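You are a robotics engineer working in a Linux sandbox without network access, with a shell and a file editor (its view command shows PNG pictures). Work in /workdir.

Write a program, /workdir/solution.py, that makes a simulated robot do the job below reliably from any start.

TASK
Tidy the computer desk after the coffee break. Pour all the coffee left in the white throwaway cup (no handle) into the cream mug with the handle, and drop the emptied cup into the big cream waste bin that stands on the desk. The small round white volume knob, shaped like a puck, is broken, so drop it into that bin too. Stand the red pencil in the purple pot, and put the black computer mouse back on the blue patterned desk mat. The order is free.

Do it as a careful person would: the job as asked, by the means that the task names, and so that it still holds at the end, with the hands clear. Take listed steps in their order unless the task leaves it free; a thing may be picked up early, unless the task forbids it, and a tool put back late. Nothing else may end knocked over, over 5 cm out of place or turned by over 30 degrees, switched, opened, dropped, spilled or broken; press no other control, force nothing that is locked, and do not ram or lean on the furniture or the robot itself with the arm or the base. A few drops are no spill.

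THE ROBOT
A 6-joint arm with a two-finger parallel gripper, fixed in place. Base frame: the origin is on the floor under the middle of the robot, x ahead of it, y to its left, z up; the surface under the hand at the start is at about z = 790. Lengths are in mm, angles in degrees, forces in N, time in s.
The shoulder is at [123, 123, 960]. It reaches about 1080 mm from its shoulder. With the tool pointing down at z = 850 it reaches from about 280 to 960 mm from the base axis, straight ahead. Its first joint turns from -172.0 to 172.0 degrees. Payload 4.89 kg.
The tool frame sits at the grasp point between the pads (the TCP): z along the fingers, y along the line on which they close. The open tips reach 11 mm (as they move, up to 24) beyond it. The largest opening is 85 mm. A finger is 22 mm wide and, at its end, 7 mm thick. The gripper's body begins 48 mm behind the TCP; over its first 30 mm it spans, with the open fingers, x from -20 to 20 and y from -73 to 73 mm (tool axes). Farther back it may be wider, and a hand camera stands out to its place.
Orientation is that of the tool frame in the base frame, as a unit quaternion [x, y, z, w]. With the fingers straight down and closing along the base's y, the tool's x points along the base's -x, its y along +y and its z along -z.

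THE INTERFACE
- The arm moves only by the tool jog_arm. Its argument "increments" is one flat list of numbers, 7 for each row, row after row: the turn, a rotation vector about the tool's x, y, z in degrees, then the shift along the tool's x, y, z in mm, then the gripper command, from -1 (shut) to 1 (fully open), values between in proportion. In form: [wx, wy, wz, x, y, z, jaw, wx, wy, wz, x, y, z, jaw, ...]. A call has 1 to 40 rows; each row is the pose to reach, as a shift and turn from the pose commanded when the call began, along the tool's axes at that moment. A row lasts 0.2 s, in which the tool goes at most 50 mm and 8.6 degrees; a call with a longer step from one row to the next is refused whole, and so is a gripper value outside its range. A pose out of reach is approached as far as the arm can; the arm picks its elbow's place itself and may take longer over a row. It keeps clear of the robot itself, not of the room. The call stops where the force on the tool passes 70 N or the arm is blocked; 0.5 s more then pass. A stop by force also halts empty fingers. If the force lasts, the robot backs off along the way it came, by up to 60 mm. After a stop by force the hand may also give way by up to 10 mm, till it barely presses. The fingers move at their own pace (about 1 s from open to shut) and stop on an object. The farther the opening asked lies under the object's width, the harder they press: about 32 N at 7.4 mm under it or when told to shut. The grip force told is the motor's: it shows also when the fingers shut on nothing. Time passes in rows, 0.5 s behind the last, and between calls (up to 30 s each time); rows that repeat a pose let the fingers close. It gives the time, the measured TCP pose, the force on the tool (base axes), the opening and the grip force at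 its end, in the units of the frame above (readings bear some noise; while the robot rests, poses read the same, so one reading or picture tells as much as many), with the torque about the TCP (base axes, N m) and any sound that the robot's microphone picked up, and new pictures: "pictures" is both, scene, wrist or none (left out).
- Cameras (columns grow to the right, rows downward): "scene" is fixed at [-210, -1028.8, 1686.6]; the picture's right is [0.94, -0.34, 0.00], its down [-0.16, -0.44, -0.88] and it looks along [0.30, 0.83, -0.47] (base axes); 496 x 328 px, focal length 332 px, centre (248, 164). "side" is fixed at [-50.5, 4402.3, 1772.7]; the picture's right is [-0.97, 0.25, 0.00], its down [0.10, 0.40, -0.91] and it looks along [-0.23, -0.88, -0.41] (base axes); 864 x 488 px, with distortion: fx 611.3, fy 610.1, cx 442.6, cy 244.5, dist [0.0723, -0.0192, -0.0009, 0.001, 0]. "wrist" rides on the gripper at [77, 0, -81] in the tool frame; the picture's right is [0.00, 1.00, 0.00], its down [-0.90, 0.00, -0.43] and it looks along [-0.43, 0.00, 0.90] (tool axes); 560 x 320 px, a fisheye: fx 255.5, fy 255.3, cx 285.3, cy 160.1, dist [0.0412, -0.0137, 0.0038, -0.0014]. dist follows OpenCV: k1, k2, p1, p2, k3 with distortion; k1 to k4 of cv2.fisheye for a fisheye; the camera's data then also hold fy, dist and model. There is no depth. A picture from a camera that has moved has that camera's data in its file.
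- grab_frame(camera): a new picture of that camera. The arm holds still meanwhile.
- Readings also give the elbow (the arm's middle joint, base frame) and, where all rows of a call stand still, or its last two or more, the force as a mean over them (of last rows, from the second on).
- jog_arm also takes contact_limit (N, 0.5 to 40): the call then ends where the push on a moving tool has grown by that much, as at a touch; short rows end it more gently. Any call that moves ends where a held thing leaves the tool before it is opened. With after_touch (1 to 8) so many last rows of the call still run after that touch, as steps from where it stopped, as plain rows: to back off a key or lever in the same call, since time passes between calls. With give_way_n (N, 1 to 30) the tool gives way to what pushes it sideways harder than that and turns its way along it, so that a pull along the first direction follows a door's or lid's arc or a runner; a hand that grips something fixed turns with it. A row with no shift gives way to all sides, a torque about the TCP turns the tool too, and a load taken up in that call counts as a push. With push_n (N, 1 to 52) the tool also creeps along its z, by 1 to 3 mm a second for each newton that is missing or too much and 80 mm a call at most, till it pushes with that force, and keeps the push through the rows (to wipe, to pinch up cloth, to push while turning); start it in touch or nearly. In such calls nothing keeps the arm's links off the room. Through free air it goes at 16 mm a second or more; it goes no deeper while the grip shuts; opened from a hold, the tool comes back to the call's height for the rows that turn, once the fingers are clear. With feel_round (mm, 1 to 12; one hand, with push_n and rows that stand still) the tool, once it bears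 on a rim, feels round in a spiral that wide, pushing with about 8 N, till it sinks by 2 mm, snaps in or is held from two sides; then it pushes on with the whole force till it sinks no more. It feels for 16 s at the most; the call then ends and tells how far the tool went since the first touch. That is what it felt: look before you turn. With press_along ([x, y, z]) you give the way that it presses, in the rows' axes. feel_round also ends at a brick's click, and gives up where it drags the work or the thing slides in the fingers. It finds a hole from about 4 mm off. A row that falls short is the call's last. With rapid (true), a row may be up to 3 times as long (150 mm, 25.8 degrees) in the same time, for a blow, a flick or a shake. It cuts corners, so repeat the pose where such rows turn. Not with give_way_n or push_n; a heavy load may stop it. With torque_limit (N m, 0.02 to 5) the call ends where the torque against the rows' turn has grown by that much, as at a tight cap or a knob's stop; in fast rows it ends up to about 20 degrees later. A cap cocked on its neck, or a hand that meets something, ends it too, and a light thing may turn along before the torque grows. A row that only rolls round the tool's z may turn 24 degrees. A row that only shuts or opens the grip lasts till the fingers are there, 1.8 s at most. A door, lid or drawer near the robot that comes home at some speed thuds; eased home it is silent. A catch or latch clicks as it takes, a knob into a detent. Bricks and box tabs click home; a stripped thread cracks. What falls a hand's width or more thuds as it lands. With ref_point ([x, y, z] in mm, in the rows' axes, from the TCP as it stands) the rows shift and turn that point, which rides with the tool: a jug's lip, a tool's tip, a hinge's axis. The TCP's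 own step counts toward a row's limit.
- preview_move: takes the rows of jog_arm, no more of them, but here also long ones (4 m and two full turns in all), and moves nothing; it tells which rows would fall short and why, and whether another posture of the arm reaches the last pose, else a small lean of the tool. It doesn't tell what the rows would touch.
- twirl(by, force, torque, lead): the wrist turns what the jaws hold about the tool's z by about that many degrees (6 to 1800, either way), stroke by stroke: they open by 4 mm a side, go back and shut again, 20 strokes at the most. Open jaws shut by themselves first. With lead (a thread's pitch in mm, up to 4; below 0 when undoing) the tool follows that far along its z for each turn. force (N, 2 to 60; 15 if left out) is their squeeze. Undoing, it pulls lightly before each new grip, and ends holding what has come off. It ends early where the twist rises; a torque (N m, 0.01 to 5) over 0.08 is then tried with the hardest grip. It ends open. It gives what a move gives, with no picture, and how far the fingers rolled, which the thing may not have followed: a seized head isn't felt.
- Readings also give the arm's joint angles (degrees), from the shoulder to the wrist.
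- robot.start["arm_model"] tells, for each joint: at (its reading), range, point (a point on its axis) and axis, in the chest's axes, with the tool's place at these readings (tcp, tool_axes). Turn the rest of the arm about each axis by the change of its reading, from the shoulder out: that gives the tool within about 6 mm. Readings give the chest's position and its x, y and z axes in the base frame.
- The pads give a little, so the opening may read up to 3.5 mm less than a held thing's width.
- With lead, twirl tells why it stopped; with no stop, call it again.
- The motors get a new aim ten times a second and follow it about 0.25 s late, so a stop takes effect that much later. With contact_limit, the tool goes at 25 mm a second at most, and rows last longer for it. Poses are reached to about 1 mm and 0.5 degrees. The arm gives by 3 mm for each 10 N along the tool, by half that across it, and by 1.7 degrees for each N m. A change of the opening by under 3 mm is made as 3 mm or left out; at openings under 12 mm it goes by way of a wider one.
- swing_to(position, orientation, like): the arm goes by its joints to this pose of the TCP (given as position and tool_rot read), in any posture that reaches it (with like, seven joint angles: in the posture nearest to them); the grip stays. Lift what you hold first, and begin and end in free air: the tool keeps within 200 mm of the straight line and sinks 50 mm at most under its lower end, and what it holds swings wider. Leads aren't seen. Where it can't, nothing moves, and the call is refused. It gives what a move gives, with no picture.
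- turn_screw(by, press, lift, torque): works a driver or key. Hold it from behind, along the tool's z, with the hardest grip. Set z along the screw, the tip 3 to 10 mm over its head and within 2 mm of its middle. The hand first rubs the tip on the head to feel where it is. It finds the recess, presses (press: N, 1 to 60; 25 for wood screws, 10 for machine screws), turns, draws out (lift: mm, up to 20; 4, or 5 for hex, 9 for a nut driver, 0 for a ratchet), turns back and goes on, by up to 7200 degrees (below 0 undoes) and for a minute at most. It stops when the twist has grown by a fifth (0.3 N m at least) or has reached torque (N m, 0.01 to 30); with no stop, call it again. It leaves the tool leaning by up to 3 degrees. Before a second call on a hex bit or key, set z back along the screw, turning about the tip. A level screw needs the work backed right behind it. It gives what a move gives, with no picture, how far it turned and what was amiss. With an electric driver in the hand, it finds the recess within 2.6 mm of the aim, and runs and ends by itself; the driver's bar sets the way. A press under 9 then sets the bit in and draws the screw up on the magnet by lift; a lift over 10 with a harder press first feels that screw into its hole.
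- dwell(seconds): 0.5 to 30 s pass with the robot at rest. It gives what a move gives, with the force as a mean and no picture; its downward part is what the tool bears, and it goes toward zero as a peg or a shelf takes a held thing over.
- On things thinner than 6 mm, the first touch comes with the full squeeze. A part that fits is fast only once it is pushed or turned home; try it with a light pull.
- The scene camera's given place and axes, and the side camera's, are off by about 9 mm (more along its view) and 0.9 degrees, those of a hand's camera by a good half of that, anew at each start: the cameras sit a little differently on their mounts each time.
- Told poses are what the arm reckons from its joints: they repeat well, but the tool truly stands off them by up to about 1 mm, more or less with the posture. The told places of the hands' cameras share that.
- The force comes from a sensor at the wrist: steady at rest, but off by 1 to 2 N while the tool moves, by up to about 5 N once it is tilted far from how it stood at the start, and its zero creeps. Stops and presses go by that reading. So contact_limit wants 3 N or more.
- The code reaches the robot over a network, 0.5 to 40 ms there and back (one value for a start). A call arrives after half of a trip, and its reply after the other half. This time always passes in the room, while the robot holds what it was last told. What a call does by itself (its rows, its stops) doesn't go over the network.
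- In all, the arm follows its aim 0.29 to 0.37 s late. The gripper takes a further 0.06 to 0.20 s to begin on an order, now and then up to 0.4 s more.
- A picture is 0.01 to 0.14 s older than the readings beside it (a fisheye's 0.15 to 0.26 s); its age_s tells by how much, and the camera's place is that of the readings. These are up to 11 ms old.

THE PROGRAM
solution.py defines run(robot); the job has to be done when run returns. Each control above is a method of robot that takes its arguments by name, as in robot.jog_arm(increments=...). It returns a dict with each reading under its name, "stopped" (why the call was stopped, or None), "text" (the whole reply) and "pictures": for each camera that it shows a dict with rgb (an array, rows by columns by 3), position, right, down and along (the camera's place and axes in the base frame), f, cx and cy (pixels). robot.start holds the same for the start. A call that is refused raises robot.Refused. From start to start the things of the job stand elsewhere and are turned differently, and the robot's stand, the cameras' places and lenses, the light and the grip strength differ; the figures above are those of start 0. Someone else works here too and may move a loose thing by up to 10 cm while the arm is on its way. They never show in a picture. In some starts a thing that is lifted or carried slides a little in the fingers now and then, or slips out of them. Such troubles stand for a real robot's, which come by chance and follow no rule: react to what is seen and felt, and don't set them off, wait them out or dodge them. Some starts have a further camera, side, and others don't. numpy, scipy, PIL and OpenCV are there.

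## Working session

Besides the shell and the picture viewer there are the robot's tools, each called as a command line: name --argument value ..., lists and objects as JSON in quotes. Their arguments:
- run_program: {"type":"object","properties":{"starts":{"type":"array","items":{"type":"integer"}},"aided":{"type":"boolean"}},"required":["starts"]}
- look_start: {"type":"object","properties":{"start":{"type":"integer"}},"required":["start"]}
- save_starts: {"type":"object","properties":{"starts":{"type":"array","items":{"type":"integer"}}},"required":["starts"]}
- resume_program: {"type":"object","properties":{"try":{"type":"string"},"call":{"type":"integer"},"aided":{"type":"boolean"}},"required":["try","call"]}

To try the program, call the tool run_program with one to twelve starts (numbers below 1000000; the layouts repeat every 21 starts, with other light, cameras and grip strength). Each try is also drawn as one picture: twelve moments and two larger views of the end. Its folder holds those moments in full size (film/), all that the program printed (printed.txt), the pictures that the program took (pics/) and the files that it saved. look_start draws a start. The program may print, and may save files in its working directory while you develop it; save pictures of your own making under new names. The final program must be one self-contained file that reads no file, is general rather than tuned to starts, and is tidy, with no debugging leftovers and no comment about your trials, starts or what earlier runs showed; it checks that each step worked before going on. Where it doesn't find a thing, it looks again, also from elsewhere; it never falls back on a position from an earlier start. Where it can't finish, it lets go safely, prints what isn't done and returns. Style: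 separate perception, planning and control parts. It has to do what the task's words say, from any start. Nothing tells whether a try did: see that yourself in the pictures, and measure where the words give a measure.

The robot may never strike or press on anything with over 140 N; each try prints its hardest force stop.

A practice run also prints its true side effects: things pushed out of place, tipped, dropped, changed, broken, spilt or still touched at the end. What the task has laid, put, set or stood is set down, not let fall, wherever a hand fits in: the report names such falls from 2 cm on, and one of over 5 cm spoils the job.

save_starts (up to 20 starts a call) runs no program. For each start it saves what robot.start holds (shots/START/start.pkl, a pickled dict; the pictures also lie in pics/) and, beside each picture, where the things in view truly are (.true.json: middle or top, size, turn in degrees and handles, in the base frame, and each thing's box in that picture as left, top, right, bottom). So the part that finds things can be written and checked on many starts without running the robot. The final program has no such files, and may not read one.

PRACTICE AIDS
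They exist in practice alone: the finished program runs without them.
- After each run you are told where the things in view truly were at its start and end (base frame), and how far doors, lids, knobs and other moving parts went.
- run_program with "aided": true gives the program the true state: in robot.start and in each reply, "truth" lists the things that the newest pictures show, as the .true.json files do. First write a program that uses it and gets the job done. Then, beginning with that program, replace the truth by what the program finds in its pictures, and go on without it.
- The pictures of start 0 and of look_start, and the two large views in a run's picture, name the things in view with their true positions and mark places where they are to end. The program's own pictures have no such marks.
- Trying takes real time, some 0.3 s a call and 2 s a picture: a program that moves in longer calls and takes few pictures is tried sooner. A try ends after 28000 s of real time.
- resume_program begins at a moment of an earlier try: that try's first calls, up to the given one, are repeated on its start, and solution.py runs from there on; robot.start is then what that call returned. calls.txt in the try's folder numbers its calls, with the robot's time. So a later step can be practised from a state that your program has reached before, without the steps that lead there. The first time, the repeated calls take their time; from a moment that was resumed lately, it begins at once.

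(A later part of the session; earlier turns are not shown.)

run_program --starts '[25,29,31,32,33,34,35,36]' --aided true

```text
start 25: the program ran to its end; ended at 354 s after 152 calls; force stops 0; side effects: none; picture: runs/020_start25/film.png
truly, at the start (base frame, mm): mixing cup middle [530.0, 210.0, 833.0], turned -180.0 degrees; mug middle [590.0, 32.0, 840.0], turned -90.0 degrees; volume knob middle [610.0, 530.0, 807.0], turned -180.0 degrees; pencil middle [500.0, 430.0, 797.0], turned -90.0 degrees; printed pot top [620.0, 350.0, 797.0], turned -180.0 degrees; fan test stand middle [-910.0, 3494.0, 893.0], turned 0.0 degrees; computer mouse middle [686.0, -309.0, 808.0], turned 85.0 degrees; desk mat middle [595.0, 180.0, 791.0], turned -180.0 degrees
truly, at the end (base frame, mm): mixing cup middle [495.0, -518.0, 834.0], turned 98.0 degrees; mug middle [590.0, 32.0, 840.0], turned -90.0 degrees; volume knob middle [579.0, -534.0, 815.0], turned 10.0 degrees; pencil middle [613.0, 334.0, 881.0], turned 67.0 degrees; printed pot top [620.0, 350.0, 797.0], turned 180.0 degrees; fan test stand middle [-910.0, 3494.0, 893.0], turned 0.0 degrees; computer mouse middle [584.0, -179.0, 811.0], turned 90.0 degrees; desk mat middle [595.0, 180.0, 791.0], turned 180.0 degrees; wrist rest middle [495.0, 0.0, 799.0], turned 180.0 degrees; desk speaker middle [880.0, -180.0, 850.0], turned -90.0 degrees; keyboard middle [725.0, 80.0, 808.0], turned -90.0 degrees; desk speaker middle [790.0, -420.0, 850.0], turned -90.0 degrees; cream waste bin middle [525.0, -533.0, 908.0], turned 99.0 degrees; standing desk top top [600.0, 0.0, 790.0], turned -90.0 degrees; monitor middle [924.0, 30.0, 1062.0], turned -90.0 degrees
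truly, parts that move: drive dock copy button slides from 0 (shut) to 4 (open) mm: -0 at the start, -0 to -0 on the way, -0 at the end; middle computer fan turns from 0 (shut) to 360 (open) degrees: 0 at the start, 0 to 0 on the way, 0 at the end; top computer fan turns from 0 (shut) to 360 (open) degrees: 0 at the start, 0 to 0 on the way, 0 at the end; computer power switch turns from 0 (shut) to 44 (open) degrees: -0 at the start, -0 to -0 on the way, -0 at the end; small printer file dial turns from 0 (shut) to 120 (open) degrees: 0 at the start, 0 to 0 on the way, 0 at the end
[23] Trouble: the knob slipped out of the fingers.
[117] Trouble: the mouse slipped out of the fingers.
[152] LEFT []
[152] end t 353.8 calls 153 real 602

start 29: the program ran to its end; ended at 306 s after 127 calls; force stops 0; side effects: none; picture: runs/020_start29/film.png
truly, at the start (base frame, mm): mixing cup middle [530.0, 260.0, 833.0], turned -180.0 degrees; mug middle [590.0, 82.0, 840.0], turned -90.0 degrees; cream waste bin top [571.0, -460.0, 793.0], turned 88.0 degrees; volume knob middle [610.0, 580.0, 807.0], turned -180.0 degrees; pencil middle [500.0, 480.0, 797.0], turned -90.0 degrees; printed pot top [620.0, 400.0, 797.0], turned -180.0 degrees; fan test stand middle [-910.0, 3544.0, 893.0], turned 0.0 degrees; computer mouse middle [670.0, -248.0, 808.0], turned -90.0 degrees; desk mat middle [595.0, 230.0, 791.0], turned -180.0 degrees
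truly, at the end (base frame, mm): mixing cup middle [598.0, -474.0, 841.0], turned 62.0 degrees; mug middle [590.0, 82.0, 840.0], turned -90.0 degrees; volume knob middle [556.0, -490.0, 808.0], turned 139.0 degrees; pencil middle [620.0, 419.0, 881.0], turned -93.0 degrees; printed pot top [620.0, 400.0, 797.0], turned 180.0 degrees; fan test stand middle [-910.0, 3544.0, 893.0], turned 0.0 degrees; computer mouse middle [585.0, -130.0, 811.0], turned -89.0 degrees; desk mat middle [595.0, 230.0, 791.0], turned -180.0 degrees; wrist rest middle [495.0, 50.0, 799.0], turned -180.0 degrees; desk speaker middle [880.0, -130.0, 850.0], turned -90.0 degrees; cream waste bin middle [571.0, -460.0, 908.0], turned 88.0 degrees; desk speaker middle [790.0, -370.0, 850.0], turned -90.0 degrees; keyboard middle [725.0, 130.0, 808.0], turned -90.0 degrees; standing desk top top [600.0, 50.0, 790.0], turned -90.0 degrees; monitor middle [924.0, 80.0, 1062.0], turned -90.0 degrees
truly, parts that move: drive dock copy button slides from 0 (shut) to 4 (open) mm: -0 at the start, -0 to -0 on the way, -0 at the end; small printer file dial turns from 0 (shut) to 120 (open) degrees: 0 at the start, 0 to 0 on the way, 0 at the end; small printer door turns from 0 (shut) to 110 (open) degrees: 0 at the start, 0 to 0 on the way, 0 at the end; small printer power switch turns from 0 (shut) to 44 (open) degrees: -0 at the start, -0 to -0 on the way, -0 at the end; computer power switch turns from 0 (shut) to 44 (open) degrees: -0 at the start, -0 to -0 on the way, -0 at the end; middle computer fan turns from 0 (shut) to 360 (open) degrees: 0 at the start, 0 to 0 on the way, 0 at the end; top computer fan turns from 0 (shut) to 360 (open) degrees: 0 at the start, 0 to 0 on the way, 0 at the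 end
[26] Trouble: the knob slipped out of the fingers.
[127] LEFT []
[127] end t 305.5 calls 128 real 511

start 31: the program ran to its end; ended at 254 s after 108 calls; force stops 0; side effects: none; picture: runs/020_start31/film.png
truly, at the start (base frame, mm): mixing cup middle [480.0, 210.0, 833.0], turned 180.0 degrees; mug middle [540.0, 32.0, 840.0], turned -90.0 degrees; volume knob middle [560.0, 530.0, 807.0], turned 180.0 degrees; pencil middle [450.0, 430.0, 797.0], turned -90.0 degrees; printed pot top [570.0, 350.0, 797.0], turned 180.0 degrees; fan test stand middle [-945.0, 3441.0, 893.0], turned -2.0 degrees; computer mouse middle [528.0, -305.0, 808.0], turned -88.0 degrees; desk mat middle [545.0, 180.0, 791.0], turned 180.0 degrees; monitor middle [874.0, 30.0, 1062.0], turned -90.0 degrees
truly, at the end (base frame, mm): mixing cup middle [548.0, -463.0, 834.0], turned 101.0 degrees; mug middle [540.0, 32.0, 840.0], turned -90.0 degrees; volume knob middle [536.0, -527.0, 815.0], turned 92.0 degrees; pencil middle [580.0, 365.0, 881.0], turned -122.0 degrees; printed pot top [570.0, 350.0, 797.0], turned 180.0 degrees; fan test stand middle [-945.0, 3441.0, 893.0], turned -2.0 degrees; computer mouse middle [545.0, -181.0, 811.0], turned -89.0 degrees; desk mat middle [545.0, 180.0, 791.0], turned 180.0 degrees; wrist rest middle [445.0, 0.0, 799.0], turned 180.0 degrees; cream waste bin middle [551.0, -478.0, 908.0], turned -8.0 degrees; desk speaker middle [830.0, -180.0, 850.0], turned -90.0 degrees; desk speaker middle [740.0, -420.0, 850.0], turned -90.0 degrees; keyboard middle [675.0, 80.0, 808.0], turned -90.0 degrees; standing desk top top [550.0, 0.0, 790.0], turned -90.0 degrees; monitor middle [874.0, 30.0, 1062.0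], turned -90.0 degrees
truly, parts that move: drive dock copy button slides from 0 (shut) to 4 (open) mm: -0 at the start, -0 to -0 on the way, -0 at the end; computer power switch turns from 0 (shut) to 44 (open) degrees: -0 at the start, -0 to -0 on the way, -0 at the end; middle computer fan turns from 0 (shut) to 360 (open) degrees: 0 at the start, 0 to 0 on the way, 0 at the end; top computer fan turns from 0 (shut) to 360 (open) degrees: 0 at the start, 0 to 0 on the way, 0 at the end; bottom computer fan turns from 0 (shut) to 360 (open) degrees: 0 at the start, 0 to 0 on the way, 0 at the end
[108] LEFT []
[108] end t 254.2 calls 109 real 459

start 32: the program ran to its end; ended at 268 s after 109 calls; force stops 0; side effects: none; picture: runs/020_start32/film.png
truly, at the start (base frame, mm): mixing cup middle [530.0, 160.0, 833.0], turned 180.0 degrees; mug middle [590.0, -18.0, 840.0], turned -90.0 degrees; volume knob middle [610.0, 480.0, 807.0], turned 180.0 degrees; pencil middle [500.0, 380.0, 797.0], turned -90.0 degrees; printed pot top [620.0, 300.0, 797.0], turned 180.0 degrees; fan test stand middle [-909.0, 3444.0, 893.0], turned 0.0 degrees; computer mouse middle [700.0, -360.0, 808.0], turned -100.0 degrees; desk mat middle [595.0, 130.0, 791.0], turned 180.0 degrees
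truly, at the end (base frame, mm): mixing cup middle [589.0, -592.0, 834.0], turned 125.0 degrees; mug middle [590.0, -18.0, 840.0], turned -90.0 degrees; volume knob middle [637.0, -605.0, 815.0], turned 88.0 degrees; printed pot top [620.0, 300.0, 797.0], turned 180.0 degrees; fan test stand middle [-909.0, 3444.0, 893.0], turned 0.0 degrees; computer mouse middle [595.0, -230.0, 811.0], turned -88.0 degrees; desk mat middle [595.0, 130.0, 791.0], turned 180.0 degrees; wrist rest middle [495.0, -50.0, 799.0], turned 180.0 degrees; desk speaker middle [880.0, -230.0, 850.0], turned -90.0 degrees; desk speaker middle [790.0, -470.0, 850.0], turned -90.0 degrees; keyboard middle [725.0, 30.0, 808.0], turned -90.0 degrees; cream waste bin middle [589.0, -588.0, 908.0], turned -78.0 degrees; standing desk top top [600.0, -50.0, 790.0], turned -90.0 degrees; monitor middle [924.0, -20.0, 1062.0], turned -90.0 degrees
truly, parts that move: drive dock copy button slides from 0 (shut) to 4 (open) mm: -0 at the start, -0 to -0 on the way, -0 at the end; computer power switch turns from 0 (shut) to 44 (open) degrees: -0 at the start, -0 to -0 on the way, -0 at the end; middle computer fan turns from 0 (shut) to 360 (open) degrees: 0 at the start, 0 to 0 on the way, 0 at the end; top computer fan turns from 0 (shut) to 360 (open) degrees: 0 at the start, 0 to 0 on the way, 0 at the end; bottom computer fan turns from 0 (shut) to 360 (open) degrees: 0 at the start, 0 to 0 on the way, 0 at the end
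[109] LEFT []
[109] end t 268.2 calls 110 real 456

start 33: the program ran to its end; ended at 265 s after 109 calls; force stops 0; side effects: none; picture: runs/020_start33/film.png
truly, at the start (base frame, mm): mixing cup middle [530.0, 210.0, 833.0], turned 180.0 degrees; mug middle [590.0, 32.0, 840.0], turned -90.0 degrees; volume knob middle [610.0, 530.0, 807.0], turned 180.0 degrees; pencil middle [500.0, 430.0, 797.0], turned -90.0 degrees; printed pot top [620.0, 350.0, 797.0], turned 180.0 degrees; fan test stand middle [-909.0, 3494.0, 893.0], turned 0.0 degrees; computer mouse middle [711.0, -287.0, 808.0], turned -99.0 degrees; desk mat middle [595.0, 180.0, 791.0], turned 180.0 degrees
truly, at the end (base frame, mm): mixing cup middle [537.0, -519.0, 834.0], turned 99.0 degrees; mug middle [590.0, 32.0, 840.0], turned -90.0 degrees; volume knob middle [488.0, -578.0, 808.0], turned 176.0 degrees; pencil middle [617.0, 329.0, 882.0], turned 83.0 degrees; printed pot top [620.0, 350.0, 797.0], turned 180.0 degrees; fan test stand middle [-909.0, 3494.0, 893.0], turned 0.0 degrees; computer mouse middle [594.0, -188.0, 811.0], turned -90.0 degrees; desk mat middle [595.0, 180.0, 791.0], turned 180.0 degrees; wrist rest middle [495.0, 0.0, 799.0], turned 180.0 degrees; desk speaker middle [880.0, -180.0, 850.0], turned -90.0 degrees; desk speaker middle [790.0, -420.0, 850.0], turned -90.0 degrees; keyboard middle [725.0, 80.0, 808.0], turned -90.0 degrees; cream waste bin middle [519.0, -538.0, 908.0], turned -91.0 degrees; standing desk top top [600.0, 0.0, 790.0], turned -90.0 degrees; monitor middle [924.0, 30.0, 1062.0], turned -90.0 degrees
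truly, parts that move: drive dock copy button slides from 0 (shut) to 4 (open) mm: -0 at the start, -0 to -0 on the way, -0 at the end; computer power switch turns from 0 (shut) to 44 (open) degrees: -0 at the start, -0 to -0 on the way, -0 at the end; middle computer fan turns from 0 (shut) to 360 (open) degrees: 0 at the start, 0 to 0 on the way, 0 at the end; top computer fan turns from 0 (shut) to 360 (open) degrees: 0 at the start, 0 to 0 on the way, 0 at the end; small printer file dial turns from 0 (shut) to 120 (open) degrees: 0 at the start, 0 to 0 on the way, 0 at the end; bottom computer fan turns from 0 (shut) to 360 (open) degrees: 0 at the start, 0 to 0 on the way, 0 at the end
[109] LEFT []
[109] end t 265.0 calls 110 real 458

start 34: the program ran to its end; ended at 338 s after 144 calls; force stops 0; side effects: none; picture: runs/020_start34/film.png
truly, at the start (base frame, mm): mixing cup middle [580.0, 260.0, 833.0], turned -180.0 degrees; mug middle [640.0, 82.0, 840.0], turned -90.0 degrees; volume knob middle [660.0, 580.0, 807.0], turned -180.0 degrees; pencil middle [550.0, 480.0, 797.0], turned -90.0 degrees; printed pot top [670.0, 400.0, 797.0], turned -180.0 degrees; fan test stand middle [-860.0, 3544.0, 893.0], turned 0.0 degrees; computer mouse middle [623.0, -234.0, 808.0], turned -88.0 degrees; desk mat middle [645.0, 230.0, 791.0], turned -180.0 degrees; wrist rest middle [545.0, 50.0, 799.0], turned -180.0 degrees
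truly, at the end (base frame, mm): mixing cup middle [652.0, -464.0, 834.0], turned 125.0 degrees; mug middle [640.0, 82.0, 840.0], turned -90.0 degrees; volume knob middle [591.0, -467.0, 808.0], turned -48.0 degrees; printed pot top [670.0, 400.0, 797.0], turned 180.0 degrees; fan test stand middle [-860.0, 3544.0, 893.0], turned 0.0 degrees; computer mouse middle [635.0, -131.0, 811.0], turned -90.0 degrees; desk mat middle [645.0, 230.0, 791.0], turned 180.0 degrees; wrist rest middle [545.0, 50.0, 799.0], turned 180.0 degrees; desk speaker middle [930.0, -130.0, 850.0], turned -90.0 degrees; desk speaker middle [840.0, -370.0, 850.0], turned -90.0 degrees; keyboard middle [775.0, 130.0, 808.0], turned -90.0 degrees; cream waste bin middle [642.0, -478.0, 908.0], turned -166.0 degrees; standing desk top top [650.0, 50.0, 790.0], turned -90.0 degrees; monitor middle [974.0, 80.0, 1062.0], turned -90.0 degrees
truly, parts that move: drive dock copy button slides from 0 (shut) to 4 (open) mm: -0 at the start, -0 to -0 on the way, -0 at the end; small printer door turns from 0 (shut) to 110 (open) degrees: 0 at the start, 0 to 0 on the way, 0 at the end; computer power switch turns from 0 (shut) to 44 (open) degrees: -0 at the start, -0 to -0 on the way, -0 at the end; middle computer fan turns from 0 (shut) to 360 (open) degrees: 0 at the start, 0 to 0 on the way, 0 at the end; top computer fan turns from 0 (shut) to 360 (open) degrees: 0 at the start, 0 to 0 on the way, 0 at the end; bottom computer fan turns from 0 (shut) to 360 (open) degrees: 0 at the start, 0 to 0 on the way, 0 at the end
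[99] Trouble: the mouse is not to be seen.
[120] Trouble: the mouse slipped out of the fingers.
[144] LEFT []
[144] end t 337.8 calls 145 real 555

start 35: the program ran to its end; ended at 275 s after 114 calls; force stops 0; side effects: none; picture: runs/020_start35/film.png
truly, at the start (base frame, mm): mixing cup middle [530.0, 210.0, 833.0], turned 180.0 degrees; mug middle [590.0, 32.0, 840.0], turned -90.0 degrees; cream waste bin top [510.0, -459.0, 793.0], turned -179.0 degrees; volume knob middle [610.0, 530.0, 807.0], turned 180.0 degrees; pencil middle [500.0, 430.0, 797.0], turned -90.0 degrees; printed pot top [620.0, 350.0, 797.0], turned 180.0 degrees; fan test stand middle [-909.0, 3494.0, 893.0], turned 0.0 degrees; computer mouse middle [732.0, -298.0, 808.0], turned -83.0 degrees; desk mat middle [595.0, 180.0, 791.0], turned 180.0 degrees
truly, at the end (base frame, mm): mixing cup middle [529.0, -450.0, 825.0], turned 52.0 degrees; mug middle [590.0, 32.0, 840.0], turned -90.0 degrees; cream waste bin top [509.0, -461.0, 793.0], turned -178.0 degrees; printed pot top [620.0, 350.0, 797.0], turned 180.0 degrees; fan test stand middle [-909.0, 3494.0, 893.0], turned 0.0 degrees; computer mouse middle [594.0, -180.0, 811.0], turned -89.0 degrees; desk mat middle [595.0, 180.0, 791.0], turned 180.0 degrees; wrist rest middle [495.0, 0.0, 799.0], turned 180.0 degrees; cream waste bin middle [509.0, -461.0, 908.0], turned -178.0 degrees; desk speaker middle [880.0, -180.0, 850.0], turned -90.0 degrees; desk speaker middle [790.0, -420.0, 850.0], turned -90.0 degrees; keyboard middle [725.0, 80.0, 808.0], turned -90.0 degrees; standing desk top top [600.0, 0.0, 790.0], turned -90.0 degrees; monitor middle [924.0, 30.0, 1062.0], turned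 -90.0 degrees
truly, parts that move: drive dock copy button slides from 0 (shut) to 4 (open) mm: -0 at the start, -0 to -0 on the way, -0 at the end; middle computer fan turns from 0 (shut) to 360 (open) degrees: 0 at the start, 0 to 0 on the way, 0 at the end; small printer file dial turns from 0 (shut) to 120 (open) degrees: 0 at the start, 0 to 0 on the way, 0 at the end; computer power switch turns from 0 (shut) to 44 (open) degrees: -0 at the start, -0 to -0 on the way, -0 at the end; top computer fan turns from 0 (shut) to 360 (open) degrees: 0 at the start, 0 to 0 on the way, 0 at the end
[15] TRUE* knob moved by [ 69. -69.   0.] tilt 0
[114] LEFT []
[114] end t 275.2 calls 115 real 493

start 36: the program ran to its end; ended at 281 s after 118 calls; force stops 0; side effects: none; picture: runs/020_start36/film.png
truly, at the start (base frame, mm): mixing cup middle [530.0, 210.0, 833.0], turned 180.0 degrees; mug middle [590.0, 32.0, 840.0], turned -90.0 degrees; volume knob middle [610.0, 530.0, 807.0], turned 180.0 degrees; pencil middle [500.0, 430.0, 797.0], turned -90.0 degrees; printed pot top [620.0, 350.0, 797.0], turned 180.0 degrees; fan test stand middle [-909.0, 3494.0, 893.0], turned 0.0 degrees; computer mouse middle [713.0, -314.0, 808.0], turned 91.0 degrees; desk mat middle [595.0, 180.0, 791.0], turned 180.0 degrees
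truly, at the end (base frame, mm): mixing cup middle [581.0, -559.0, 843.0], turned 144.0 degrees; mug middle [590.0, 32.0, 840.0], turned -90.0 degrees; volume knob middle [563.0, -499.0, 808.0], turned 104.0 degrees; pencil middle [610.0, 334.0, 881.0], turned 55.0 degrees; printed pot top [620.0, 350.0, 797.0], turned 180.0 degrees; fan test stand middle [-909.0, 3494.0, 893.0], turned 0.0 degrees; computer mouse middle [576.0, -192.0, 811.0], turned 90.0 degrees; desk mat middle [595.0, 180.0, 791.0], turned 180.0 degrees; wrist rest middle [495.0, 0.0, 799.0], turned 180.0 degrees; desk speaker middle [880.0, -180.0, 850.0], turned -90.0 degrees; desk speaker middle [790.0, -420.0, 850.0], turned -90.0 degrees; cream waste bin middle [568.0, -535.0, 908.0], turned 152.0 degrees; keyboard middle [725.0, 80.0, 808.0], turned -90.0 degrees; standing desk top top [600.0, 0.0, 790.0], turned -90.0 degrees; monitor middle [924.0, 30.0, 1062.0], turned -90.0 degrees
truly, parts that move: computer power switch turns from 0 (shut) to 44 (open) degrees: -0 at the start, -0 to -0 on the way, -0 at the end; drive dock copy button slides from 0 (shut) to 4 (open) mm: -0 at the start, -0 to -0 on the way, -0 at the end; middle computer fan turns from 0 (shut) to 360 (open) degrees: 0 at the start, 0 to 0 on the way, 0 at the end; top computer fan turns from 0 (shut) to 360 (open) degrees: 0 at the start, 0 to 0 on the way, 0 at the end; small printer file dial turns from 0 (shut) to 120 (open) degrees: 0 at the start, 0 to 0 on the way, 0 at the end; small printer door turns from 0 (shut) to 110 (open) degrees: 0 at the start, 0 to 0 on the way, 0 at the end; bottom computer fan turns from 0 (shut) to 360 (open) degrees: 0 at the start, 0 to 0 on the way, 0 at the end
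[94] TRUE* mouse moved by [-90.  20.   0.] tilt 0
[118] LEFT []
[118] end t 281.4 calls 119 real 487
```

```bash
cd /workdir; ls; ls runs | tail -30; wc -l parts/*.py
```

```text
dev
parts
parts_v1
pics
runs
shots
solution.py
start0
view
017_start16
017_start17
017_start18
017_start19
017_start2
017_start6
018_start0
018_start1
018_start21
018_start22
018_start23
018_start3
018_start5
018_start7
019_start24
019_start25
019_start26
019_start27
019_start28
019_start29
019_start30
019_start7
020_start25
020_start29
020_start31
020_start32
020_start33
020_start34
020_start35
020_start36
   35 parts/00_head.py
  399 parts/10_geometry.py
  423 parts/20_perception.py
  310 parts/30_planning.py
  112 parts/40_control.py
  366 parts/50_job.py
 1645 total
```

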